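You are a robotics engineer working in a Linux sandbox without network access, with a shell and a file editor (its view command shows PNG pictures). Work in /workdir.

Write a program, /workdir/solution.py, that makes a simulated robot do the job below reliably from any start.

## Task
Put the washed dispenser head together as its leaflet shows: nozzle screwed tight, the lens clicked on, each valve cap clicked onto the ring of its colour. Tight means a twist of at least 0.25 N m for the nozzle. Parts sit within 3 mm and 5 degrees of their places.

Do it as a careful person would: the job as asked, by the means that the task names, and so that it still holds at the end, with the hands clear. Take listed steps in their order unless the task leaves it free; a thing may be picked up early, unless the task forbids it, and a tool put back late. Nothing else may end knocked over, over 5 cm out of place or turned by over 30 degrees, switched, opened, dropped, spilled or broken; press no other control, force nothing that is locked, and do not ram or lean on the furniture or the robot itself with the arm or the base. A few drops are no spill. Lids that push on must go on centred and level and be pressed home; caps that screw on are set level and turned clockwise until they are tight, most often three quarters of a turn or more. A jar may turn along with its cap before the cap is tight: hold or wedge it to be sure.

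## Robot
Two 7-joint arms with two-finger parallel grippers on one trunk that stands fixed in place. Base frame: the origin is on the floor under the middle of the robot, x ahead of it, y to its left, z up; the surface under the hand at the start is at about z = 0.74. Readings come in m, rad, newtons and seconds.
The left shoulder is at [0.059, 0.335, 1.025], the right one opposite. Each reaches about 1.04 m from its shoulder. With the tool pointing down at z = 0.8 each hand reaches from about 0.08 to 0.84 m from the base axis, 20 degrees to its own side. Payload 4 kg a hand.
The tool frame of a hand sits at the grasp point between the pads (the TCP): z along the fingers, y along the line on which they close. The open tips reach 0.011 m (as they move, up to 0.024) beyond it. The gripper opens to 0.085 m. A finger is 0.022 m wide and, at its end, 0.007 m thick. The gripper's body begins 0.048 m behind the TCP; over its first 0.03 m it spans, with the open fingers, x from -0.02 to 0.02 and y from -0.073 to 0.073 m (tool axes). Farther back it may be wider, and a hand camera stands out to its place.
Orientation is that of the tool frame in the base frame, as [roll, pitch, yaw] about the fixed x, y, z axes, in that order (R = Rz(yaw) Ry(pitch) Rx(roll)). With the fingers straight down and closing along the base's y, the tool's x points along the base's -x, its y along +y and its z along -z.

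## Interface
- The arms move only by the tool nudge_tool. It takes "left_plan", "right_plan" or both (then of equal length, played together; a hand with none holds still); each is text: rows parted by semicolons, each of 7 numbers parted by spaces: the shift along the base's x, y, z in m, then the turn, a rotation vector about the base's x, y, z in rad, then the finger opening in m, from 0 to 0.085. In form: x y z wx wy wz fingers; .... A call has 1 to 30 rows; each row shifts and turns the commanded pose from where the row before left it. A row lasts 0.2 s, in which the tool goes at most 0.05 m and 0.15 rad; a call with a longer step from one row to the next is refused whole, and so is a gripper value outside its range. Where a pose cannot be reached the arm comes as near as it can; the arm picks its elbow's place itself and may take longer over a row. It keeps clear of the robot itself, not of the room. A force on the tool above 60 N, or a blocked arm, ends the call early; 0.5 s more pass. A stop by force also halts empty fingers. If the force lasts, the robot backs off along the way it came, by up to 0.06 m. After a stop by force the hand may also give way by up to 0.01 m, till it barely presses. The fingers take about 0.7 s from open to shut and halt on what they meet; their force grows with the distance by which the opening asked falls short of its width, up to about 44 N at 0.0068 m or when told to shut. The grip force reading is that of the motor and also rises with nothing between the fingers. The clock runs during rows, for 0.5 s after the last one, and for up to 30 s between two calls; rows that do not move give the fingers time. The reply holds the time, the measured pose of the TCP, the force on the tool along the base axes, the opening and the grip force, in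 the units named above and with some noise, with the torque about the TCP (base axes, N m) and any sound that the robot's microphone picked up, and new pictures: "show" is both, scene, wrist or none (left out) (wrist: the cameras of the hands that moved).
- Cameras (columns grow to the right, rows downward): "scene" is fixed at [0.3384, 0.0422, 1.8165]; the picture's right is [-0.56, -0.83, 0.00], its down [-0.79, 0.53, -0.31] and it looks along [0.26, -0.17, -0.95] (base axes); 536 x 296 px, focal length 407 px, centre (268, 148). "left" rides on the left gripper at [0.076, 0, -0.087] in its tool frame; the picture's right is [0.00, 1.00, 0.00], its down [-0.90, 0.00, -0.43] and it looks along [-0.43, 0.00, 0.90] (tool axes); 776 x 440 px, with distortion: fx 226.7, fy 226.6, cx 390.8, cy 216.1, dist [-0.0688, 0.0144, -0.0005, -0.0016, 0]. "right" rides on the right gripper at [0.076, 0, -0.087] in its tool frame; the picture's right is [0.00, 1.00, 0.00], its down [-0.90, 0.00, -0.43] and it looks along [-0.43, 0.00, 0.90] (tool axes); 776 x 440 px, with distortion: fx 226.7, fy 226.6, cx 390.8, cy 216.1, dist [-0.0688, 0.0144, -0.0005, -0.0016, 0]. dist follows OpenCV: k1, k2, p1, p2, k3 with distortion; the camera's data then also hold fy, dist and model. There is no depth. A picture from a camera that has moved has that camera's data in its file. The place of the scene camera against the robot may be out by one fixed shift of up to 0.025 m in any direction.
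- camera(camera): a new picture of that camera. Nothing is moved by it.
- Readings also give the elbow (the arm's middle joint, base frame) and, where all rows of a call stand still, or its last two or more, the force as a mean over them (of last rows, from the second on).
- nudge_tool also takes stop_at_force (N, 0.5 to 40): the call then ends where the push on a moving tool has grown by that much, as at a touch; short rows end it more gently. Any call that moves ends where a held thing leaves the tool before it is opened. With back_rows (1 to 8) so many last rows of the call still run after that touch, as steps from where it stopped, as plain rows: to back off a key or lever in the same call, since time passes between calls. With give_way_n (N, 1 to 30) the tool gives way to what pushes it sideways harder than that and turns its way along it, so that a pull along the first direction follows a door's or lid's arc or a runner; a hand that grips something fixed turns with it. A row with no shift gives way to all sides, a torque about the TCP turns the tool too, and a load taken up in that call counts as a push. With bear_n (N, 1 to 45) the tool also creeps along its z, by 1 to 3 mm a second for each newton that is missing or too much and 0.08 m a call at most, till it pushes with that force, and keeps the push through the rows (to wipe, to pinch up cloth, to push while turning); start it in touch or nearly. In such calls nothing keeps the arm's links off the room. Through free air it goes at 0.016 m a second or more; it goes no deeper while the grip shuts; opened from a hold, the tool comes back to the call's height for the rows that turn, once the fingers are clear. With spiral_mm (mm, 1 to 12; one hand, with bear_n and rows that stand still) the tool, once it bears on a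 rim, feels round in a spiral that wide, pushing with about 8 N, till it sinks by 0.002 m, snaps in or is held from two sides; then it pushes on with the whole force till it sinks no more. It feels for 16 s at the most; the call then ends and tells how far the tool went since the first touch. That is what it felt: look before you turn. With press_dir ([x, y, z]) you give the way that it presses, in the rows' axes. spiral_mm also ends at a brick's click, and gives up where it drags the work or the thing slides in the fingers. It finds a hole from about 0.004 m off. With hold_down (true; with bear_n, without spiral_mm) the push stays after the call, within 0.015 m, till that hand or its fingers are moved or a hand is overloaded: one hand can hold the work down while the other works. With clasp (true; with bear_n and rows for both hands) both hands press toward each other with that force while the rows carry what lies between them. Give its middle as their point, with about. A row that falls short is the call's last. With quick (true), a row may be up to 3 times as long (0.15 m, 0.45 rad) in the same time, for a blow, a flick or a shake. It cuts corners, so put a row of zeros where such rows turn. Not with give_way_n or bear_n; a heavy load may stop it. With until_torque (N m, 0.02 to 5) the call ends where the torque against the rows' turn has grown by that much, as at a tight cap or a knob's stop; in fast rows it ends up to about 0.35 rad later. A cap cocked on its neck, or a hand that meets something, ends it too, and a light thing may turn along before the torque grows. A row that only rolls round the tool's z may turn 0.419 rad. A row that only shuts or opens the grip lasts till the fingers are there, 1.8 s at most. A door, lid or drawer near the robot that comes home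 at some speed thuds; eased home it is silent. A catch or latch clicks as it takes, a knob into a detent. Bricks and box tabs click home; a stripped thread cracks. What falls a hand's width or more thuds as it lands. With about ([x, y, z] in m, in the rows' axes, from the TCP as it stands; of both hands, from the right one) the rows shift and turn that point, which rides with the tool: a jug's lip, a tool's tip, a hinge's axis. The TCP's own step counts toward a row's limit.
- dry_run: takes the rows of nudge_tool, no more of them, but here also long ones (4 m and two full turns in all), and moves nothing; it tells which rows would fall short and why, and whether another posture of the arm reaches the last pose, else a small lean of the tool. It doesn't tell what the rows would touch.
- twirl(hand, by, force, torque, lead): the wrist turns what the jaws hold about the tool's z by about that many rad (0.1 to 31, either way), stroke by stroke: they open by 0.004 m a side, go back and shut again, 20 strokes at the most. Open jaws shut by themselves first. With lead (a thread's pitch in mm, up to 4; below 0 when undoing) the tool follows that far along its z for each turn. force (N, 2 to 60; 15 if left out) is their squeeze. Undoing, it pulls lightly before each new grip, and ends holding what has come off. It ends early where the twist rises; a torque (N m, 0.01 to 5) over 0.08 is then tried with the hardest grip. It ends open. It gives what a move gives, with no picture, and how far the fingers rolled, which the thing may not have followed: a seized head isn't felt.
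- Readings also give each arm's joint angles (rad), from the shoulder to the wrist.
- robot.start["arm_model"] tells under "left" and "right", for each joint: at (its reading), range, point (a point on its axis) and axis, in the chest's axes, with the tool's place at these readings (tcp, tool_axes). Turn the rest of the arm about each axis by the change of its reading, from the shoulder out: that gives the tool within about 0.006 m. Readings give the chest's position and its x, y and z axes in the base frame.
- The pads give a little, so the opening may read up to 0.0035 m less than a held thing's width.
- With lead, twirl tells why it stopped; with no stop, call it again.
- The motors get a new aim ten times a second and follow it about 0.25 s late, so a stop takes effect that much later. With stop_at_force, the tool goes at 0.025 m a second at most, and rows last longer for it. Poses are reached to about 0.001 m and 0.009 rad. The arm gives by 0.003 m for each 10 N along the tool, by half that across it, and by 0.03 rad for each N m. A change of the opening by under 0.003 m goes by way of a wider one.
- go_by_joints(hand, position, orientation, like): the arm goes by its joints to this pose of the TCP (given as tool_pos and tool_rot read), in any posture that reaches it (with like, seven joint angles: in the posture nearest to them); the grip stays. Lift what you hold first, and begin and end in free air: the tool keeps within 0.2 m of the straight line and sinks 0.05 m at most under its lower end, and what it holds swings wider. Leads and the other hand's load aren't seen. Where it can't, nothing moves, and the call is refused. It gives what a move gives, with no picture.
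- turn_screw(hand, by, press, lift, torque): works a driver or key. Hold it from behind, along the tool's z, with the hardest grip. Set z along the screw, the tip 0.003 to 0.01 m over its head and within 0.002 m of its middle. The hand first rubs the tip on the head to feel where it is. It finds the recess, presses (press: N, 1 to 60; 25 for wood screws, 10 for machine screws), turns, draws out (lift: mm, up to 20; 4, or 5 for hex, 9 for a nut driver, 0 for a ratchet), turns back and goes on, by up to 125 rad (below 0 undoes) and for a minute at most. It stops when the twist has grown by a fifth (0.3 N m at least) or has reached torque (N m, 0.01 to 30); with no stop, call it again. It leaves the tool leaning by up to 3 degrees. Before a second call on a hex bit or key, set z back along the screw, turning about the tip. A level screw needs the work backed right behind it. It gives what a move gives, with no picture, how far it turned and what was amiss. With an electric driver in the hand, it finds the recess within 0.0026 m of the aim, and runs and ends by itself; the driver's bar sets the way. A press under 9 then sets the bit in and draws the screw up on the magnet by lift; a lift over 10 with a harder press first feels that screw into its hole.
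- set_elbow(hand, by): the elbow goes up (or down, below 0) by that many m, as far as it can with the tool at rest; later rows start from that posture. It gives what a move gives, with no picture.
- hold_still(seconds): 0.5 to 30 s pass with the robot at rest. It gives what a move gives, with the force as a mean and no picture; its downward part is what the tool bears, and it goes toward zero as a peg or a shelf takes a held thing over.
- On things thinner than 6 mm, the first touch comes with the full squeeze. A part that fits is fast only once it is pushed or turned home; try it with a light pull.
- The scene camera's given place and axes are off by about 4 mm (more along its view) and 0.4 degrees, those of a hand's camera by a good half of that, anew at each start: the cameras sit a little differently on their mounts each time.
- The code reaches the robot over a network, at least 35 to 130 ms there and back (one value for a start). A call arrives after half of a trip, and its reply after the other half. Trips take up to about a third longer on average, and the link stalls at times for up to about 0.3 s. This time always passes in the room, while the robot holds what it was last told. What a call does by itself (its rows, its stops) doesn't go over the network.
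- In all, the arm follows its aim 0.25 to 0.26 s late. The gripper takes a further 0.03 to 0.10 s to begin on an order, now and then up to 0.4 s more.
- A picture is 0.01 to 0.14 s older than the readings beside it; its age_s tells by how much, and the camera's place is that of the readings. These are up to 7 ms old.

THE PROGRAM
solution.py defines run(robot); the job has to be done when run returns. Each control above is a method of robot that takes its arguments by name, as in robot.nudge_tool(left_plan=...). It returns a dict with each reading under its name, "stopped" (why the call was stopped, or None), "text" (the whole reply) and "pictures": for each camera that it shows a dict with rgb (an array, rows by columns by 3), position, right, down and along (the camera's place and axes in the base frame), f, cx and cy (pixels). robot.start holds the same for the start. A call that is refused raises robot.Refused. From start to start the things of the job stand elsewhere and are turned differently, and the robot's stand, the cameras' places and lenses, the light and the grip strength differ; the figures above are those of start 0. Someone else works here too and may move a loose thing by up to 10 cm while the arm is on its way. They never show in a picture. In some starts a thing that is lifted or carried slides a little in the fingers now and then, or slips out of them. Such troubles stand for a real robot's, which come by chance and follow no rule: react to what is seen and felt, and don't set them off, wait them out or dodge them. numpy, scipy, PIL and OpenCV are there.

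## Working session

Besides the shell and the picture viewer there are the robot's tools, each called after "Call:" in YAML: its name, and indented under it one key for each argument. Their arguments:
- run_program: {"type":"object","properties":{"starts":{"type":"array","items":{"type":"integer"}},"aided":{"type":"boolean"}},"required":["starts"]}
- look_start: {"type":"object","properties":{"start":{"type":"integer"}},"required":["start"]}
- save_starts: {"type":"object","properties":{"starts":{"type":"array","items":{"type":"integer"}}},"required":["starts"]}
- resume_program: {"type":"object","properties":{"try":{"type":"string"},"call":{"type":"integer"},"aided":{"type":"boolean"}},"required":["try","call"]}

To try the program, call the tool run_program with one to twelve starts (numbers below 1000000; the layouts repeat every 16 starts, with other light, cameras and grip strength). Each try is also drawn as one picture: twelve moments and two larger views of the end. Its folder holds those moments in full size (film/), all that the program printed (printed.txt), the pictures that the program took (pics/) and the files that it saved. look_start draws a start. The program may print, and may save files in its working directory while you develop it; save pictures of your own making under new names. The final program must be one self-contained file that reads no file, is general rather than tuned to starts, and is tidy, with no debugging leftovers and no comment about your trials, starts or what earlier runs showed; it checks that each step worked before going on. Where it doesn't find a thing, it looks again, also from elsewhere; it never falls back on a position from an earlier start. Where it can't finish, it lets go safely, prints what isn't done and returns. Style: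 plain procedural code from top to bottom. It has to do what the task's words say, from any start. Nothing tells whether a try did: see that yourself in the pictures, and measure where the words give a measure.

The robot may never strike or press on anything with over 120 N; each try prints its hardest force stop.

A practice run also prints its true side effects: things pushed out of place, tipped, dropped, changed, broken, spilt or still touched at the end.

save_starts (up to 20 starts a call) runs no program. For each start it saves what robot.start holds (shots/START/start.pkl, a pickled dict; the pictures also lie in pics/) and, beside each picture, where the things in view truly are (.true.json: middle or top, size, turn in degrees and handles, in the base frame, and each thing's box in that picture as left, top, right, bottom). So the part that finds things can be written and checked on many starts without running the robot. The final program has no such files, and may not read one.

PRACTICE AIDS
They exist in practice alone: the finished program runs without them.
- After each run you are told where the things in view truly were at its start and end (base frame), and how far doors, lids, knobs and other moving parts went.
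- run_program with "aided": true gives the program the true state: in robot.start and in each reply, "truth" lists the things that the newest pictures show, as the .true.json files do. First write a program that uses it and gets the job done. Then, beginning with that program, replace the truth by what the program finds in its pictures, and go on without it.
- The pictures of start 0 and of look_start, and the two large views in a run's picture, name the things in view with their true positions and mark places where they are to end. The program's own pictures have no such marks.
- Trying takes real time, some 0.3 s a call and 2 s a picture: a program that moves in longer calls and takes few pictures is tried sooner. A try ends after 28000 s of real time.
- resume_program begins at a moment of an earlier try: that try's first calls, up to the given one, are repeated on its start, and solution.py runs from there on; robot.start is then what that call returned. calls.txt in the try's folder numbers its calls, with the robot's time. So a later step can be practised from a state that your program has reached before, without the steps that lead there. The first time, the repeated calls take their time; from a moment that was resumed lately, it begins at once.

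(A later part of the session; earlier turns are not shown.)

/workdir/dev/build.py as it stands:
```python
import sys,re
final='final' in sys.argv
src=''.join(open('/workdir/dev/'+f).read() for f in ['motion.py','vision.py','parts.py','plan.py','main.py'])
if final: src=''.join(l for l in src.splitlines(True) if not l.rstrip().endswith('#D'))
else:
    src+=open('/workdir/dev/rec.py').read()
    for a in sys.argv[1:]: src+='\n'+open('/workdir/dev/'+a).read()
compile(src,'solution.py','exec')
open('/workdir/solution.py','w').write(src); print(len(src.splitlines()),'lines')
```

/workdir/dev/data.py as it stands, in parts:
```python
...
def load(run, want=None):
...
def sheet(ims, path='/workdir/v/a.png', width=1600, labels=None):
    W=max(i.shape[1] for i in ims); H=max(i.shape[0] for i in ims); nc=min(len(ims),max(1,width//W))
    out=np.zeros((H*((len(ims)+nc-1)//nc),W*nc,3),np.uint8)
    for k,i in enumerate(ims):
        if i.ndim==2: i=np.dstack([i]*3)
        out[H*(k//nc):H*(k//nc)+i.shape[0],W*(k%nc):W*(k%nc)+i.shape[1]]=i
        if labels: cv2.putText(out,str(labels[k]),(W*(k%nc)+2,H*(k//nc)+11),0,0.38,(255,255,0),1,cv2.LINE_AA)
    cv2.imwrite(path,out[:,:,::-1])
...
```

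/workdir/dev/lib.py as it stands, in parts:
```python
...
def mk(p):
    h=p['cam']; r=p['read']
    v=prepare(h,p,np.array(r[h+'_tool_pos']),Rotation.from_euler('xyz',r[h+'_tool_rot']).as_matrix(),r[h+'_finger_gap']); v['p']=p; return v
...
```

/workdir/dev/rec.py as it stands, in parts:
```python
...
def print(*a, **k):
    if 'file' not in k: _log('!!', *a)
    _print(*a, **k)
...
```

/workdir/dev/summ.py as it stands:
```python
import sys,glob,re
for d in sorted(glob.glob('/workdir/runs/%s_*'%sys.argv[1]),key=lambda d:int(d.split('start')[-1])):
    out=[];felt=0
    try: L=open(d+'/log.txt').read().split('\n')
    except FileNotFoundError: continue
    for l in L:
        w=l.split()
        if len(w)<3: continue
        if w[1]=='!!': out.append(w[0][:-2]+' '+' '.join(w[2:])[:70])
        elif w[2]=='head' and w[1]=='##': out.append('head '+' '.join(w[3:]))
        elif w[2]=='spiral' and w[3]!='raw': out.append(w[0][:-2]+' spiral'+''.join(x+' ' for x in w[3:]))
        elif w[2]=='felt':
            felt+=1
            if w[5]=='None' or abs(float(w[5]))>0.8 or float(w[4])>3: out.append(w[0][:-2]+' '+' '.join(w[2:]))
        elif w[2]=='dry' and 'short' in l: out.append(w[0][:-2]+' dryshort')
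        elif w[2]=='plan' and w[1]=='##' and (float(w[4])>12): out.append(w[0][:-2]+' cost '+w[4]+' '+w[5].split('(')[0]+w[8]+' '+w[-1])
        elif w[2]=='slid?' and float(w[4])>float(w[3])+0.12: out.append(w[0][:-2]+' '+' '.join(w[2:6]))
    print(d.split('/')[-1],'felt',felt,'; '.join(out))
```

```bash
cd /workdir/dev; python build.py; mkdir -p old/v18; cp motion.py vision.py parts.py plan.py main.py old/v18/
```

```text
1508 lines
```

Call:
run_program:
  starts: [85,86,87,88,89,90,91,92,93,94]
  aided: true

```text
start 85: the program ran to its end; ended at 1100 s after 576 calls; force stops 0; side effects: none; picture: runs/018_start85/film.png
truly, at the start (base frame, m): valve sleeve middle [0.678, 0.339, 0.76], turned -63.0 degrees; valve piston middle [0.421, 0.438, 0.764], turned 47.0 degrees; valve sleeve middle [0.569, 0.307, 0.76], turned -137.0 degrees; valve piston middle [0.672, 0.285, 0.764], turned 165.0 degrees; valve sleeve middle [0.749, 0.461, 0.76], turned 169.0 degrees; valve piston middle [0.523, 0.46, 0.764], turned 98.0 degrees; valve sleeve middle [0.643, 0.557, 0.76], turned -85.0 degrees; valve piston middle [0.452, 0.114, 0.764], turned -1.0 degrees; nozzle gasket middle [0.481, -0.08, 0.752], turned 120.0 degrees; diffuser middle [0.704, 0.046, 0.753], turned -15.0 degrees; yellow valve cap middle [0.644, -0.031, 0.756], turned -173.0 degrees; blue valve cap middle [0.423, -0.171, 0.756], turned 60.0 degrees; orange valve cap middle [0.569, -0.222, 0.756], turned -81.0 degrees; red valve cap middle [0.677, -0.088, 0.756], turned -113.0 degrees; nozzle middle [0.675, -0.163, 0.772], turned -100.0 degrees; pilot lens middle [0.713, -0.012, 0.751], turned 138.0 degrees
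truly, at the end (base frame, m): diffuser middle [0.582, 0.13, 0.81], turned -20.0 degrees; yellow valve cap middle [0.544, 0.168, 0.811], turned -173.0 degrees; blue valve cap middle [0.62, 0.168, 0.811], turned 63.0 degrees; orange valve cap middle [0.62, 0.092, 0.811], turned -82.0 degrees; red valve cap middle [0.544, 0.092, 0.811], turned -114.0 degrees; nozzle middle [0.582, 0.13, 0.832], turned -81.0 degrees; pilot lens middle [0.521, 0.13, 0.806], turned 137.0 degrees; carrier sled middle [0.552, -0.49, 0.761], turned -90.0 degrees; yellow syrup line middle [0.553, 0.716, 0.744]; piston rack middle [0.627, 0.395, 0.752], turned -90.0 degrees
sleeve: it has slid in the fingers
piston: it has slid in the fingers
The dispenser head is together.

start 86: the program ran to its end; ended at 1019 s after 543 calls; force stops 0; side effects: none; picture: runs/018_start86/film.png
truly, at the start (base frame, m): valve sleeve middle [0.541, 0.274, 0.76], turned -171.0 degrees; valve piston middle [0.483, 0.431, 0.764], turned -2.0 degrees; valve sleeve middle [0.377, 0.156, 0.76], turned 101.0 degrees; valve piston middle [0.704, 0.257, 0.764], turned 101.0 degrees; valve sleeve middle [0.524, 0.47, 0.76], turned -83.0 degrees; valve piston middle [0.794, 0.377, 0.764], turned -156.0 degrees; valve sleeve middle [0.501, 0.283, 0.76], turned 112.0 degrees; valve piston middle [0.675, -0.03, 0.764], turned 58.0 degrees; nozzle gasket middle [0.528, -0.087, 0.752], turned 120.0 degrees; diffuser middle [0.523, -0.219, 0.753], turned 168.0 degrees; yellow valve cap middle [0.69, -0.162, 0.756], turned -9.0 degrees; blue valve cap middle [0.685, -0.094, 0.756], turned -19.0 degrees; orange valve cap middle [0.421, -0.077, 0.756], turned 7.0 degrees; red valve cap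 middle [0.451, -0.257, 0.756], turned 104.0 degrees; nozzle middle [0.399, 0.033, 0.772], turned -58.0 degrees; pilot lens middle [0.682, -0.286, 0.751], turned -55.0 degrees
truly, at the end (base frame, m): valve sleeve middle [0.62, 0.168, 0.789], turned -88.0 degrees; valve piston middle [0.621, 0.168, 0.797], turned -115.0 degrees; diffuser middle [0.582, 0.13, 0.81], turned 169.0 degrees; yellow valve cap middle [0.544, 0.168, 0.811], turned -8.0 degrees; blue valve cap middle [0.62, 0.168, 0.811], turned -79.0 degrees; orange valve cap middle [0.62, 0.092, 0.811], turned 7.0 degrees; red valve cap middle [0.544, 0.092, 0.811], turned 104.0 degrees; nozzle middle [0.582, 0.13, 0.832], turned -66.0 degrees; pilot lens middle [0.521, 0.13, 0.806], turned -44.0 degrees; carrier sled middle [0.552, -0.49, 0.761], turned -90.0 degrees; yellow syrup line middle [0.553, 0.716, 0.744]; piston rack middle [0.627, 0.395, 0.752], turned -90.0 degrees
diffuser: it is not where it was seen
The dispenser head is together.

start 87: the program ran to its end; ended at 1097 s after 602 calls; force stops 0; side effects: none; picture: runs/018_start87/film.png
truly, at the start (base frame, m): valve sleeve middle [0.424, 0.065, 0.76], turned 158.0 degrees; valve piston middle [0.54, 0.335, 0.764], turned 26.0 degrees; valve sleeve middle [0.69, 0.051, 0.76], turned 158.0 degrees; valve piston middle [0.448, 0.248, 0.764], turned -178.0 degrees; valve sleeve middle [0.546, 0.136, 0.76], turned -89.0 degrees; valve piston middle [0.716, 0.265, 0.764], turned -161.0 degrees; valve sleeve middle [0.559, 0.082, 0.76], turned -114.0 degrees; valve piston middle [0.545, -0.225, 0.764], turned 49.0 degrees; nozzle gasket middle [0.661, -0.283, 0.752], turned 104.0 degrees; diffuser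 middle [0.416, -0.291, 0.753], turned 105.0 degrees; yellow valve cap middle [0.839, -0.354, 0.756], turned -60.0 degrees; blue valve cap middle [0.579, -0.288, 0.756], turned -145.0 degrees; orange valve cap middle [0.648, -0.35, 0.756], turned -38.0 degrees; red valve cap middle [0.706, -0.42, 0.756], turned 13.0 degrees; nozzle middle [0.684, -0.202, 0.772], turned -67.0 degrees; pilot lens middle [0.348, -0.227, 0.751], turned -81.0 degrees
truly, at the end (base frame, m): valve sleeve middle [0.544, -0.108, 0.789], turned 70.0 degrees; valve piston middle [0.62, -0.032, 0.797], turned 24.0 degrees; valve sleeve middle [0.62, -0.032, 0.789], turned 175.0 degrees; valve piston middle [0.544, -0.108, 0.797], turned 180.0 degrees; valve sleeve middle [0.544, -0.032, 0.789], turned -94.0 degrees; valve piston middle [0.544, -0.032, 0.797], turned -86.0 degrees; valve sleeve middle [0.62, -0.108, 0.789], turned -114.0 degrees; valve piston middle [0.62, -0.108, 0.797], turned 47.0 degrees; diffuser middle [0.582, -0.07, 0.81], turned 106.0 degrees; yellow valve cap middle [0.544, -0.032, 0.811], turned -90.0 degrees; blue valve cap middle [0.62, -0.032, 0.811], turned -145.0 degrees; orange valve cap middle [0.62, -0.108, 0.811], turned -38.0 degrees; red valve cap middle [0.544, -0.108, 0.811], turned -51.0 degrees; nozzle middle [0.582, -0.07, 0.832], turned -79.0 degrees; pilot lens middle [0.521, -0.07, 0.806], turned -91.0 degrees; yellow syrup line middle [0.553, 0.516, 0.744]
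sleeve: it has slid in the fingers
sleeve: it has slid in the fingers
sleeve: it has slid in the fingers
cap: it has slid in the fingers
The dispenser head is together.

start 88: the program ran to its end; ended at 956 s after 521 calls; force stops 0; side effects: none; picture: runs/018_start88/film.png
truly, at the start (base frame, m): valve sleeve middle [0.551, 0.387, 0.76], turned 112.0 degrees; valve piston middle [0.726, 0.125, 0.764], turned 102.0 degrees; valve sleeve middle [0.515, 0.164, 0.76], turned -78.0 degrees; valve piston middle [0.547, 0.256, 0.764], turned -69.0 degrees; valve sleeve middle [0.501, 0.397, 0.76], turned 67.0 degrees; valve piston middle [0.51, 0.316, 0.764], turned -88.0 degrees; valve sleeve middle [0.442, 0.15, 0.76], turned 165.0 degrees; valve piston middle [0.744, -0.035, 0.764], turned -36.0 degrees; nozzle gasket middle [0.558, -0.185, 0.752], turned 84.0 degrees; diffuser middle [0.735, -0.183, 0.753], turned 103.0 degrees; yellow valve cap middle [0.538, -0.311, 0.756], turned 147.0 degrees; blue valve cap middle [0.658, -0.167, 0.756], turned -87.0 degrees; orange valve cap middle [0.677, -0.341, 0.756], turned -143.0 degrees; red valve cap middle [0.431, 0.001, 0.756], turned 131.0 degrees; nozzle middle [0.431, -0.071, 0.772], turned 145.0 degrees; pilot lens middle [0.357, -0.135, 0.751], turned -122.0 degrees
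truly, at the end (base frame, m): valve sleeve middle [0.544, 0.068, 0.789], turned 118.0 degrees; valve piston middle [0.544, 0.068, 0.797], turned 123.0 degrees; valve sleeve middle [0.544, -0.008, 0.789], turned -157.0 degrees; valve piston middle [0.62, -0.008, 0.797], turned 2.0 degrees; valve sleeve middle [0.62, 0.068, 0.789], turned 64.0 degrees; valve piston middle [0.544, -0.008, 0.797], turned -92.0 degrees; valve sleeve middle [0.62, -0.008, 0.789], turned 165.0 degrees; valve piston middle [0.62, 0.068, 0.797], turned -145.0 degrees; diffuser middle [0.583, 0.03, 0.81], turned 105.0 degrees; yellow valve cap middle [0.544, 0.068, 0.811], turned 148.0 degrees; blue valve cap middle [0.62, 0.068, 0.811], turned -168.0 degrees; orange valve cap middle [0.62, -0.008, 0.811], turned -143.0 degrees; red valve cap middle [0.544, -0.008, 0.811], turned 40.0 degrees; nozzle middle [0.582, 0.03, 0.832], turned 134.0 degrees; pilot lens middle [0.521, 0.03, 0.806], turned -123.0 degrees; carrier sled middle [0.552, -0.59, 0.761], turned -90.0 degrees
The dispenser head is together.

start 89: the program ran to its end; ended at 956 s after 525 calls; force stops 0; side effects: none; picture: runs/018_start89/film.png
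truly, at the start (base frame, m): valve sleeve middle [0.507, 0.15, 0.76], turned 61.0 degrees; valve piston middle [0.76, 0.364, 0.764], turned -165.0 degrees; valve sleeve middle [0.52, 0.299, 0.76], turned -50.0 degrees; valve piston middle [0.626, 0.294, 0.764], turned 93.0 degrees; valve sleeve middle [0.475, 0.043, 0.76], turned -113.0 degrees; valve piston middle [0.784, 0.421, 0.764], turned -4.0 degrees; valve sleeve middle [0.758, 0.143, 0.76], turned -74.0 degrees; valve piston middle [0.618, 0.329, 0.764], turned 174.0 degrees; nozzle gasket middle [0.715, -0.179, 0.752], turned 118.0 degrees; diffuser middle [0.653, -0.071, 0.753], turned -160.0 degrees; yellow valve cap middle [0.808, -0.286, 0.756], turned -107.0 degrees; blue valve cap middle [0.775, 0.028, 0.756], turned -91.0 degrees; orange valve cap middle [0.478, -0.003, 0.756], turned -24.0 degrees; red valve cap middle [0.48, -0.21, 0.756], turned 8.0 degrees; nozzle middle [0.711, -0.417, 0.772], turned -45.0 degrees; pilot lens middle [0.699, -0.112, 0.751], turned 155.0 degrees
truly, at the end (base frame, m): valve piston middle [0.671, 0.067, 0.797], turned 21.0 degrees; valve sleeve middle [0.67, 0.068, 0.789], turned -157.0 degrees; diffuser middle [0.632, 0.03, 0.81], turned -168.0 degrees; yellow valve cap middle [0.594, 0.068, 0.811], turned -147.0 degrees; blue valve cap middle [0.67, 0.068, 0.811], turned -171.0 degrees; orange valve cap middle [0.67, -0.008, 0.811], turned -24.0 degrees; red valve cap middle [0.594, -0.008, 0.811], turned 7.0 degrees; nozzle middle [0.632, 0.03, 0.832], turned -56.0 degrees; pilot lens middle [0.571, 0.03, 0.806], turned 155.0 degrees; carrier sled middle [0.602, -0.59, 0.761], turned -90.0 degrees
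The dispenser head is together.

start 90: the program ran to its end; ended at 1042 s after 544 calls; force stops 0; side effects: none; picture: runs/018_start90/film.png
truly, at the start (base frame, m): valve sleeve middle [0.531, 0.252, 0.76], turned -81.0 degrees; valve piston middle [0.657, 0.131, 0.764], turned -68.0 degrees; valve sleeve middle [0.408, 0.008, 0.76], turned -169.0 degrees; valve piston middle [0.613, 0.278, 0.764], turned 91.0 degrees; valve sleeve middle [0.741, 0.245, 0.76], turned -13.0 degrees; valve piston middle [0.694, -0.108, 0.764], turned -13.0 degrees; valve sleeve middle [0.811, 0.193, 0.76], turned -142.0 degrees; valve piston middle [0.476, 0.154, 0.764], turned -3.0 degrees; nozzle gasket middle [0.643, -0.179, 0.752], turned 53.0 degrees; diffuser middle [0.593, -0.367, 0.753], turned -124.0 degrees; yellow valve cap middle [0.548, -0.287, 0.756], turned -88.0 degrees; blue valve cap middle [0.495, -0.175, 0.756], turned 164.0 degrees; orange valve cap middle [0.68, -0.254, 0.756], turned -56.0 degrees; red valve cap middle [0.541, -0.122, 0.756], turned -145.0 degrees; nozzle middle [0.679, -0.321, 0.772], turned 76.0 degrees; pilot lens middle [0.748, -0.178, 0.751], turned 54.0 degrees
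truly, at the end (base frame, m): valve piston middle [0.67, 0.069, 0.797], turned -95.0 degrees; valve sleeve middle [0.67, 0.069, 0.789], turned 134.0 degrees; diffuser middle [0.632, 0.03, 0.81], turned -121.0 degrees; yellow valve cap middle [0.594, 0.068, 0.811], turned -88.0 degrees; blue valve cap middle [0.67, 0.068, 0.811], turned 163.0 degrees; orange valve cap middle [0.67, -0.008, 0.811], turned -56.0 degrees; red valve cap middle [0.594, -0.008, 0.811], turned 126.0 degrees; nozzle middle [0.632, 0.03, 0.832], turned 68.0 degrees; pilot lens middle [0.571, 0.03, 0.806], turned 53.0 degrees; carrier sled middle [0.602, -0.59, 0.761], turned -90.0 degrees; yellow syrup line middle [0.603, 0.616, 0.744]
The dispenser head is together.

start 91: the program ran to its end; ended at 1086 s after 568 calls; force stops 0; side effects: none; picture: runs/018_start91/film.png
truly, at the start (base frame, m): valve sleeve middle [0.694, 0.389, 0.76], turned 53.0 degrees; valve piston middle [0.433, 0.136, 0.764], turned -151.0 degrees; valve sleeve middle [0.342, 0.26, 0.76], turned 129.0 degrees; valve piston middle [0.607, 0.213, 0.764], turned 170.0 degrees; valve sleeve middle [0.624, 0.449, 0.76], turned -136.0 degrees; valve piston middle [0.522, 0.223, 0.764], turned 22.0 degrees; valve sleeve middle [0.721, 0.278, 0.76], turned 16.0 degrees; valve piston middle [0.549, 0.31, 0.747], turned 76.0 degrees; nozzle gasket middle [0.589, -0.158, 0.752], turned 116.0 degrees; diffuser middle [0.67, -0.084, 0.753], turned 85.0 degrees; yellow valve cap middle [0.555, -0.077, 0.756], turned -124.0 degrees; blue valve cap middle [0.431, 0.075, 0.756], turned 164.0 degrees; orange valve cap middle [0.658, -0.218, 0.756], turned -10.0 degrees; red valve cap middle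 [0.695, -0.026, 0.756], turned -18.0 degrees; nozzle middle [0.483, -0.157, 0.772], turned -44.0 degrees; pilot lens middle [0.692, -0.288, 0.751], turned 26.0 degrees
truly, at the end (base frame, m): valve sleeve middle [0.62, 0.118, 0.789], turned -140.0 degrees; valve piston middle [0.621, 0.119, 0.797], turned 20.0 degrees; diffuser middle [0.582, 0.08, 0.81], turned 91.0 degrees; yellow valve cap middle [0.544, 0.118, 0.811], turned -125.0 degrees; blue valve cap middle [0.62, 0.118, 0.811], turned 165.0 degrees; orange valve cap middle [0.62, 0.042, 0.811], turned -10.0 degrees; red valve cap middle [0.544, 0.042, 0.811], turned -18.0 degrees; nozzle middle [0.582, 0.08, 0.832], turned -56.0 degrees; pilot lens middle [0.521, 0.08, 0.806], turned 36.0 degrees; carrier sled middle [0.552, -0.54, 0.761], turned -90.0 degrees; piston rack middle [0.52, 0.371, 0.752], turned -107.0 degrees; yellow syrup line middle [0.553, 0.666, 0.744]; yellow connector middle [0.658, 0.624, 0.748], turned 90.0 degrees
The dispenser head is together.

start 92: the program ran to its end; ended at 327 s after 142 calls; force stops 0; side effects: none; picture: runs/018_start92/film.png
truly, at the start (base frame, m): valve sleeve middle [0.476, 0.342, 0.76], turned 167.0 degrees; valve piston middle [0.419, 0.078, 0.764], turned -50.0 degrees; valve sleeve middle [0.688, 0.268, 0.76], turned -158.0 degrees; valve piston middle [0.472, 0.254, 0.764], turned 82.0 degrees; valve sleeve middle [0.474, -0.006, 0.76], turned 70.0 degrees; valve piston middle [0.421, 0.119, 0.764], turned 168.0 degrees; valve sleeve middle [0.422, -0.05, 0.76], turned -55.0 degrees; valve piston middle [0.461, 0.106, 0.764], turned 85.0 degrees; nozzle gasket middle [0.539, -0.151, 0.752], turned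 121.0 degrees; diffuser middle [0.737, -0.389, 0.753], turned 46.0 degrees; yellow valve cap middle [0.614, -0.143, 0.756], turned 149.0 degrees; blue valve cap middle [0.685, -0.208, 0.756], turned 145.0 degrees; orange valve cap middle [0.349, -0.036, 0.756], turned -35.0 degrees; red valve cap middle [0.361, -0.202, 0.756], turned 99.0 degrees; nozzle middle [0.703, -0.117, 0.772], turned 42.0 degrees; pilot lens middle [0.686, -0.27, 0.751], turned -54.0 degrees
truly, at the end (base frame, m): valve sleeve middle [0.476, 0.342, 0.76], turned 167.0 degrees; valve piston middle [0.419, 0.078, 0.764], turned -50.0 degrees; valve sleeve middle [0.688, 0.268, 0.76], turned -158.0 degrees; valve piston middle [0.472, 0.254, 0.764], turned 82.0 degrees; valve sleeve middle [0.474, -0.006, 0.76], turned 70.0 degrees; valve piston middle [0.421, 0.119, 0.764], turned 168.0 degrees; valve sleeve middle [0.422, -0.05, 0.76], turned -55.0 degrees; valve piston middle [0.461, 0.106, 0.764], turned 85.0 degrees; nozzle gasket middle [0.539, -0.151, 0.752], turned 121.0 degrees; diffuser middle [0.737, -0.389, 0.753], turned 46.0 degrees; yellow valve cap middle [0.614, -0.143, 0.756], turned 149.0 degrees; blue valve cap middle [0.685, -0.208, 0.756], turned 145.0 degrees; orange valve cap middle [0.349, -0.036, 0.756], turned -35.0 degrees; red valve cap middle [0.361, -0.202, 0.756], turned 99.0 degrees; nozzle middle [0.703, -0.117, 0.772], turned 42.0 degrees; pilot lens middle [0.686, -0.27, 0.751], turned -54.0 degrees
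gasket: none is in sight
gasket: the hand could not reach its aim
gasket: none is in sight
gasket: the hand could not reach its aim
gasket: none is in sight
gasket: the hand could not reach its aim
gasket: none is in sight
gasket: the hand could not reach its aim
gasket: none is in sight
gasket: the hand could not reach its aim
Not done: gasket (boss), diffuser (boss), nozzle (boss), sleeve (orange), sleeve (red), sleeve (yellow), sleeve (blue), piston (orange), piston (red), piston (yellow), piston (blue), cap (orange), cap (red), cap (yellow), cap (blue), lens (post)

start 93: the program ran to its end; ended at 956 s after 528 calls; force stops 0; side effects: none; picture: runs/018_start93/film.png
truly, at the start (base frame, m): valve sleeve middle [0.5, 0.046, 0.76], turned 44.0 degrees; valve piston middle [0.597, 0.132, 0.764], turned -179.0 degrees; valve sleeve middle [0.547, 0.208, 0.76], turned -27.0 degrees; valve piston middle [0.505, 0.367, 0.764], turned 105.0 degrees; valve sleeve middle [0.581, -0.151, 0.76], turned -86.0 degrees; valve piston middle [0.763, 0.135, 0.764], turned -119.0 degrees; valve sleeve middle [0.785, 0.178, 0.76], turned -162.0 degrees; valve piston middle [0.793, 0.018, 0.764], turned -170.0 degrees; nozzle gasket middle [0.567, -0.257, 0.752], turned 94.0 degrees; diffuser middle [0.457, -0.027, 0.753], turned 23.0 degrees; yellow valve cap middle [0.37, -0.27, 0.756], turned 54.0 degrees; blue valve cap middle [0.649, -0.292, 0.756], turned -140.0 degrees; orange valve cap middle [0.421, -0.135, 0.756], turned 131.0 degrees; red valve cap middle [0.479, -0.219, 0.756], turned 91.0 degrees; nozzle middle [0.763, -0.241, 0.772], turned -154.0 degrees; pilot lens middle [0.627, -0.342, 0.751], turned -37.0 degrees
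truly, at the end (base frame, m): valve sleeve middle [0.594, -0.058, 0.789], turned -33.0 degrees; valve piston middle [0.671, -0.059, 0.797], turned -119.0 degrees; valve sleeve middle [0.594, 0.018, 0.789], turned -28.0 degrees; valve piston middle [0.594, -0.058, 0.797], turned 107.0 degrees; valve sleeve middle [0.671, -0.059, 0.789], turned -88.0 degrees; valve piston middle [0.594, 0.018, 0.797], turned -127.0 degrees; valve sleeve middle [0.671, 0.018, 0.789], turned 152.0 degrees; valve piston middle [0.671, 0.018, 0.797], turned 135.0 degrees; nozzle gasket middle [0.633, -0.02, 0.797], turned 91.0 degrees; diffuser middle [0.632, -0.02, 0.81], turned 23.0 degrees; yellow valve cap middle [0.594, 0.018, 0.811], turned 55.0 degrees; blue valve cap middle [0.67, 0.018, 0.811], turned 140.0 degrees; orange valve cap middle [0.67, -0.058, 0.811], turned 130.0 degrees; red valve cap middle [0.594, -0.058, 0.811], turned 1.0 degrees; nozzle middle [0.632, -0.02, 0.832], turned -158.0 degrees; pilot lens middle [0.571, -0.02, 0.806], turned -27.0 degrees
The dispenser head is together.

start 94: the program ran to its end; ended at 978 s after 527 calls; force stops 0; side effects: none; picture: runs/018_start94/film.png
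truly, at the start (base frame, m): valve sleeve middle [0.418, 0.105, 0.76], turned -9.0 degrees; valve piston middle [0.531, 0.195, 0.764], turned -83.0 degrees; valve sleeve middle [0.396, 0.192, 0.76], turned -92.0 degrees; valve piston middle [0.645, 0.398, 0.764], turned -82.0 degrees; valve sleeve middle [0.472, 0.225, 0.76], turned 152.0 degrees; valve piston middle [0.736, 0.393, 0.764], turned 30.0 degrees; valve sleeve middle [0.689, 0.091, 0.76], turned -166.0 degrees; valve piston middle [0.571, 0.15, 0.764], turned 153.0 degrees; nozzle gasket middle [0.576, -0.187, 0.752], turned 74.0 degrees; diffuser middle [0.442, -0.231, 0.753], turned -73.0 degrees; yellow valve cap middle [0.636, -0.487, 0.756], turned 17.0 degrees; blue valve cap middle [0.392, -0.474, 0.756], turned -70.0 degrees; orange valve cap middle [0.345, -0.367, 0.756], turned -58.0 degrees; red valve cap middle [0.344, -0.256, 0.756], turned -144.0 degrees; nozzle middle [0.401, -0.141, 0.772], turned 142.0 degrees; pilot lens middle [0.679, -0.338, 0.751], turned 151.0 degrees
truly, at the end (base frame, m): valve piston middle [0.544, -0.058, 0.797], turned -79.0 degrees; valve sleeve middle [0.544, -0.058, 0.789], turned -171.0 degrees; valve piston middle [0.544, 0.019, 0.797], turned 4.0 degrees; valve sleeve middle [0.544, 0.018, 0.789], turned 151.0 degrees; nozzle gasket middle [0.582, -0.02, 0.797], turned 71.0 degrees; yellow valve cap middle [0.544, 0.018, 0.811], turned 17.0 degrees; blue valve cap middle [0.62, 0.018, 0.811], turned -141.0 degrees; orange valve cap middle [0.62, -0.058, 0.811], turned -58.0 degrees; red valve cap middle [0.544, -0.058, 0.811], turned -144.0 degrees; nozzle middle [0.582, -0.02, 0.832], turned 135.0 degrees; pilot lens middle [0.521, -0.02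, 0.806], turned 132.0 degrees; yellow syrup line middle [0.553, 0.566, 0.744]; carrier sled middle [0.552, -0.64, 0.761], turned -90.0 degrees; yellow connector middle [0.658, 0.524, 0.748], turned 90.0 degrees; yellow connector middle [0.658, 0.608, 0.748], turned 90.0 degrees
The dispenser head is together.
```

```bash
cd /workdir/dev; python summ.py 018 | cut -c1-400; cd ../runs/018_start92; grep -n "##\|!!" log.txt | cut -c1-900 | head -12; grep -n "could not reach" -B4 log.txt | cut -c1-330 | head -30
```

```text
018_start85 felt 16 head [582.03 130.12 795.08 1.72] 0.79; 539 slid? 0.33 0.66 1.20; 539 sleeve: it has slid in the fingers; 643 spiral[0.2 0.53 9.5 ] ; 715 slid? 0.25 0.54 7.20; 715 piston: it has slid in the fingers; 930 spiral[ 0.01 -0.45 1.4 ] ; 986 spiral[-0.28 0.11 0.1 ] ; 1035 spiral[ 0.35 -0.3 -0.9 ] ; 1083 spiral[ 0.02 -0.19 -0.18] ; 1100 The dispenser head is together.
018_start86 felt 16 head [581.99 130.03 794.98 -0.51] 0.79; 218 diffuser: it is not where it was seen; 1019 The dispenser head is together.
018_start87 felt 16 head [582.05 -69.79 795.08 -1.29] 0.79; 508 slid? 0.52 0.65 1.20; 508 sleeve: it has slid in the fingers; 538 slid? 0.52 0.65 1.20; 538 sleeve: it has slid in the fingers; 567 slid? 0.49 0.64 1.20; 567 sleeve: it has slid in the fingers; 907 slid? 0.54 0.83 -1.20; 907 cap: it has slid in the fingers; 1038 spiral[0.04 0.33 1.5 ] ; 1096 The dispenser head is together.
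018_start88 felt 16 head [582.01 30.03 794.98 -0.44] 0.74; 956 The dispenser head is together.
018_start89 felt 16 head [632.02 30. 795.28 1.02] 0.73; 207 cost 64.40 diffuser/t0 True; 211 cost 64.00 diffuser/t0 True; 948 felt lens 3.00 -1.00 True; 956 The dispenser head is together.
018_start90 felt 16 head [631.95 30.25 794.98 0.81] 0.74; 219 spiral[0.74 0.55 4.4 ] ; 514 spiral[0.07 0.24 8.7 ] ; 574 spiral[0.21 0.52 8.81] ; 846 spiral[ 0.16 -0.08 1.2 ] ; 1042 The dispenser head is together.
018_start91 felt 16 head [582. 80.02 794.98 0.55] 0.79; 212 spiral[-0.15 -0.16 5.7 ] ; 717 cost 19.80 piston/t85 False; 732 cost 19.60 piston/t85 False; 1085 The dispenser head is together.
018_start92 felt 0 head [581.97 30.23 795.18 -0.06] 0.74; 125 gasket: none is in sight; 184 gasket: the hand could not reach its aim; 184 gasket: none is in sight; 261 gasket: the hand could not reach its aim; 261 gasket: none is in sight; 275 gasket: the hand could not reach its aim; 275 gasket: none is in sight; 298 gasket: the hand could not reach its aim; 298 gasket: none is in sight; 317 gask
018_start93 felt 16 head [632.05 -20.01 795.08 0.11] 0.74; 478 spiral[ 0.18 -0.58 9.6 ] ; 572 spiral[-0.5 -0.59 13.55] ; 955 The dispenser head is together.
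018_start94 felt 16 head [582.06 -19.77 795.08 1.11] 0.74; 977 The dispenser head is together.
64: 125.1 ## head [581.97  30.23 795.18  -0.06] 0.74
65: 125.1 ## found ['cap/yel(614.1 -143.1 756 t0 d0 s0.77 T8.4)', 'cap/ora(348.7 -36.6 756 t0 d0 s0.80 T6.9)', 'sleeve/(475.8 341.7 760 t0 d0 s0.61 T6.7)', 'cap/red(361.5 -203.1 756 t0 d0 s0.76 T6.2)', 'piston/(460.6 106.8 764 t0 d0 s0.57 T5.4)', 'sleeve/(688.4 267.9 760 t0 d0 s0.55 T5.4)', 'piston/(472.1 253.2 764 t0 d0 s0.55 T4.8)', 'piston/(418.9 78.3 764 t0 d0 s0.53 T4.8)', 'cap/ora(736.2 -388.9 756 t0 d0 s0.47 T4.0)', 'diffuser/(685.1 -209.0 754 t0 d0 s0.38 T1.7)', 'piston/(425.9 -63.3 761 t40 d114 s0.35 T1.4)', 'piston/(644.7 377.4 748 t85 d90 s0.31 T1.4)', 'diffuser/(621.4 385.4 754 t0 d0 s0.26 T1.3)', 'piston/(485.7 -6.2 765 t40 d179 s0.37 T2.1)']
66: 125.1 !! gasket: none is in sight
80: 184.7 !! gasket: the hand could not reach its aim
81: 184.7 !! gasket: none is in sight
115: 261.0 !! gasket: the hand could not reach its aim
116: 261.0 !! gasket: none is in sight
125: 275.4 !! gasket: the hand could not reach its aim
126: 275.4 !! gasket: none is in sight
140: 298.4 !! gasket: the hand could not reach its aim
141: 298.4 !! gasket: none is in sight
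152: 317.9 !! gasket: the hand could not reach its aim
76- 174.6   c73 nudge l 7  [694.1 257.8 928.5] [ 0.  -0.8 -0.1] 85.3 [-0.   0.9 -0.4  0.8  0.3  1.4  0.4] 
77- 176.8   c74 nudge l 1 {'show': 'wrist'} [694.1 258.6 929.1] [-0.6  0.8 -0.3] 85.3 [-0.   0.9 -0.4  0.8  0.3  1.4  0.4] 
78- 177.6   c75 nudge l 22  [717.5  78.8 930.7] [-0.8 -0.2  0.7] 85.3 [ 0.4  1.3  0.1  0.  -0.1  1.8 -1.9] left hand out of reach, approached as far as the arm can: row 22 (row 22: joint 4 at its end (1 is at the shoulder); short by 0.02 m and 0.0 rad)
79- 183.8   c76 nudge l 1  [719.4  79.2 930.5] [-1.1  0.6 -0.1] 85.3 [ 0.4  1.3  0.1  0.  -0.1  1.8 -1.9] left hand out of reach, approached as far as the arm can: row 1 (row 1: joint 4 at its end (1 is at the shoulder); short by 0.016 m and 0.0 rad)
80: 184.7 !! gasket: the hand could not reach its aim
--
111- 250.3   c106 nudge r 13  [ 752.4 -216.5  931.2] [-0.4  0.6 -0.5] 85.2 [ 0.1  1.3 -0.7  0.1  0.6  1.8  1.5] 
112- 255.1   c107 nudge r 1 {'show': 'wrist'} [ 753.3 -216.7  931.7] [ 0.1 -0.5 -0.7] 85.2 [ 0.2  1.3 -0.6  0.   0.6  1.8  1.5] 
113- 255.9   c108 nudge r 11  [701.8 -41.8 928.6] [0.  0.3 1.2] 85.2 [ 0.4  1.3 -0.6  0.   0.6  1.8  1.1] right hand out of reach, approached as far as the arm can: row 11 (row 11: joint 4 at its end (1 is at the shoulder); short by 0.036 m and 0.0 rad)
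114- 260.1   c109 nudge r 1  [703.8 -42.5 927.6] [-0.5  0.8  0.6] 85.2 [ 0.4  1.3 -0.6  0.   0.6  1.8  1.1] right hand out of reach, approached as far as the arm can: row 1 (row 1: joint 4 at its end (1 is at the shoulder); short by 0.035 m and 0.0 rad)
115: 261.0 !! gasket: the hand could not reach its aim
--
121- 268.1   c114 nudge r 5  [ 602.9 -345.   928.7] [-0.1  0.3 -1. ] 85.2 [-0.3  0.7 -0.6  1.3  0.4  1.2  1.2] 
122- 270.5   c115 nudge r 1 {'show': 'wrist'} [ 603.  -345.   928.8] [-0.3 -0.6  0.4] 85.2 [-0.3  0.7 -0.6  1.3  0.4  1.2  1.2] 
123- 272.1   c116 nudge r 5  [ 761.8 -381.9  929.6] [-0.3  0.2  0.8] 85.2 [-0.1  1.3 -0.5  0.   0.5  1.8  1.7] right hand out of reach, approached as far as the arm can: row 5 (row 5: joint 4 at its end (1 is at the shoulder); short by 0.012 m and 0.0 rad)
124- 274.6   c117 nudge r 1  [ 762.4 -381.7  928.2] [0.6 0.3 0.2] 85.2 [-0.1  1.3 -0.5  0.   0.5  1.8  1.7] right hand out of reach, approached as far as the arm can: row 1 (row 1: joint 4 at its end (1 is at the shoulder); short by 0.006 m and 0.0 rad)
125: 275.4 !! gasket: the hand could not reach its aim
--
136- 292.2   c127 nudge r 1  [ 745.7 -165.9  927.9] [ 0.3 -0.1  1. ] 85.2 [ 0.2  1.3 -0.4  0.   0.4  1.8  1.3] right hand out of reach, approached as far as the arm can: row 1 (row 1: joint 4 at its end (1 is at the shoulder); short by 0.005 m and 0.0 rad)
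137- 293.0   c128 nudge r 1 {'show': 'wrist'} [ 745.7 -165.9  927.9] [-0.5  0.1  0.2] 85.2 [ 0.2  1.3 -0.4  0.   0.4  1.8  1.3] 
138- 293.8   c129 nudge r 11  [673.8  14.4 932.4] [-0.9 -0.7 -0.6] 85.2 [ 0.5  1.3 -0.4  0.   0.4  1.8  1.1] right hand out of reach, approached as far as the arm can: row 10 (row 10: joint 4 at its end (1 is at the shoulder); short by 0.015 m and 0.0 rad)
139- 297.4   c130 nudge r 2  [675.8  12.9 931.6] [ 0.5  0.1 -0.6] 85.2 [ 0.5  1.3 -0.4  0.   0.4  1.8  1.1] right hand out of reach, approached as far as the arm can: row 1 (row 1: joint 4 at its end (1 is at the shoulder); short by 0.025 m and 0.0 rad)
140: 298.4 !! gasket: the hand could not reach its aim
--
148- 308.9   c137 nudge r 5  [ 761.3 -391.1  931.3] [ 0.6 -0.2  0.3] 85.2 [-0.1  1.3 -0.2  0.   0.2  1.8  1.7] 
149- 311.6   c138 nudge r 1 {'show': 'wrist'} [ 761.3 -391.1  931.7] [ 0.6 -0.6 -0.2] 85.2 [-0.1  1.3 -0.2  0.   0.2  1.8  1.7] 
150- 312.5   c139 nudge r 13  [ 754.2 -214.3  929.4] [-0.6 -0.5  0.1] 85.2 [ 0.2  1.3  0.   0.  -0.   1.8  1.3] right hand out of reach, approached as far as the arm can: row 13 (row 13: joint 4 at its end (1 is at the shoulder); short by 0.014 m and 0.0 rad)
151- 316.9   c140 nudge r 1  [ 755.3 -214.5  928.9] [ 0.7  0.4 -0.1] 85.2 [ 0.2  1.3  0.   0.  -0.   1.8  1.3] right hand out of reach, approached as far as the arm can: row 1 (row 1: joint 4 at its end (1 is at the shoulder); short by 0.012 m and 0.0 rad)
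152: 317.9 !! gasket: the hand could not reach its aim
```

```bash
cd /workdir/dev; cat data.py show.py; cat > t60.py <<'EOF'
from lib import *
run=sys.argv[1]
ps=load(run,lambda q:q['tag']=='survey' and q['read']['t']<120)
V=[mk(p) for p in ps]
for v in V: print(v['hand'],v['table_tone'])
sheet([cv2.resize(v['p']['rgb'],(388,220),interpolation=cv2.INTER_AREA) for v in V])
EOF
python t60.py 018_start92
```

```text
import pickle, cv2, numpy as np, glob
def load(run, want=None):
    out=[]
    with open(f'/workdir/runs/{run}/pics.rec','rb') as f:
        while True:
            try: q=pickle.load(f)
            except EOFError: break
            q['i']=len(out); q['run']=run
            if want is None or want(q): q['rgb']=cv2.imdecode(q.pop('png'),cv2.IMREAD_COLOR)
            out.append(q)
    return [q for q in out if 'rgb' in q]
def sheet(ims, path='/workdir/v/a.png', width=1600, labels=None):
    W=max(i.shape[1] for i in ims); H=max(i.shape[0] for i in ims); nc=min(len(ims),max(1,width//W))
    out=np.zeros((H*((len(ims)+nc-1)//nc),W*nc,3),np.uint8)
    for k,i in enumerate(ims):
        if i.ndim==2: i=np.dstack([i]*3)
        out[H*(k//nc):H*(k//nc)+i.shape[0],W*(k%nc):W*(k%nc)+i.shape[1]]=i
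        if labels: cv2.putText(out,str(labels[k]),(W*(k%nc)+2,H*(k//nc)+11),0,0.38,(255,255,0),1,cv2.LINE_AA)
    cv2.imwrite(path,out[:,:,::-1])
def crop(im,uv,half,scale):
    M=np.array([[scale,0,(half-uv[0])*scale],[0,scale,(half-uv[1])*scale]],float)
    return cv2.warpAffine(im,M,(int(2*half*scale),)*2,flags=cv2.INTER_CUBIC)
def gamma(im,g=0.6): return (255*(im/255.)**g).astype(np.uint8)
import sys, pickle, cv2, numpy as np
P=pickle.load(open(sys.argv[1],'rb'))
sc=float(sys.argv[3]); 
ims=[]
for n in sys.argv[4:]:
    crop=None
    if ':' in n:
        n,c=n.split(':'); crop=list(map(int,c.split(',')))
    im=P[n]['rgb'][:,:,::-1]
    if crop: im=im[crop[1]:crop[3],crop[0]:crop[2]]
    ims.append(cv2.resize(im,None,fx=sc,fy=sc,interpolation=cv2.INTER_CUBIC))
W=max(i.shape[1] for i in ims); H=max(i.shape[0] for i in ims)
nc=max(1,1600//W)
nc=min(nc,len(ims))
out=np.zeros((H*((len(ims)+nc-1)//nc),W*nc,3),np.uint8)
for k,i in enumerate(ims): out[H*(k//nc):H*(k//nc)+i.shape[0],W*(k%nc):W*(k%nc)+i.shape[1]]=i
cv2.imwrite(sys.argv[2],out)
left [4.63 0.09 0.09]
left [4.68 0.09 0.09]
left [4.71 0.09 0.08]
left [4.69 0.09 0.09]
left [4.63 0.09 0.09]
left [4.75 0.09 0.09]
left [4.67 0.09 0.09]
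left [4.73 0.09 0.09]
left [4.54 0.09 0.1 ]
right [4.33 0.28 0.39]
right [4.29 0.35 0.45]
right [4.2  0.34 0.45]
right [4.45 0.31 0.45]
right [4.64 0.21 0.38]
right [4.24 0.23 0.42]
right [4.57 0.33 0.44]
right [4.37 0.31 0.45]
right [4.4  0.29 0.39]
```

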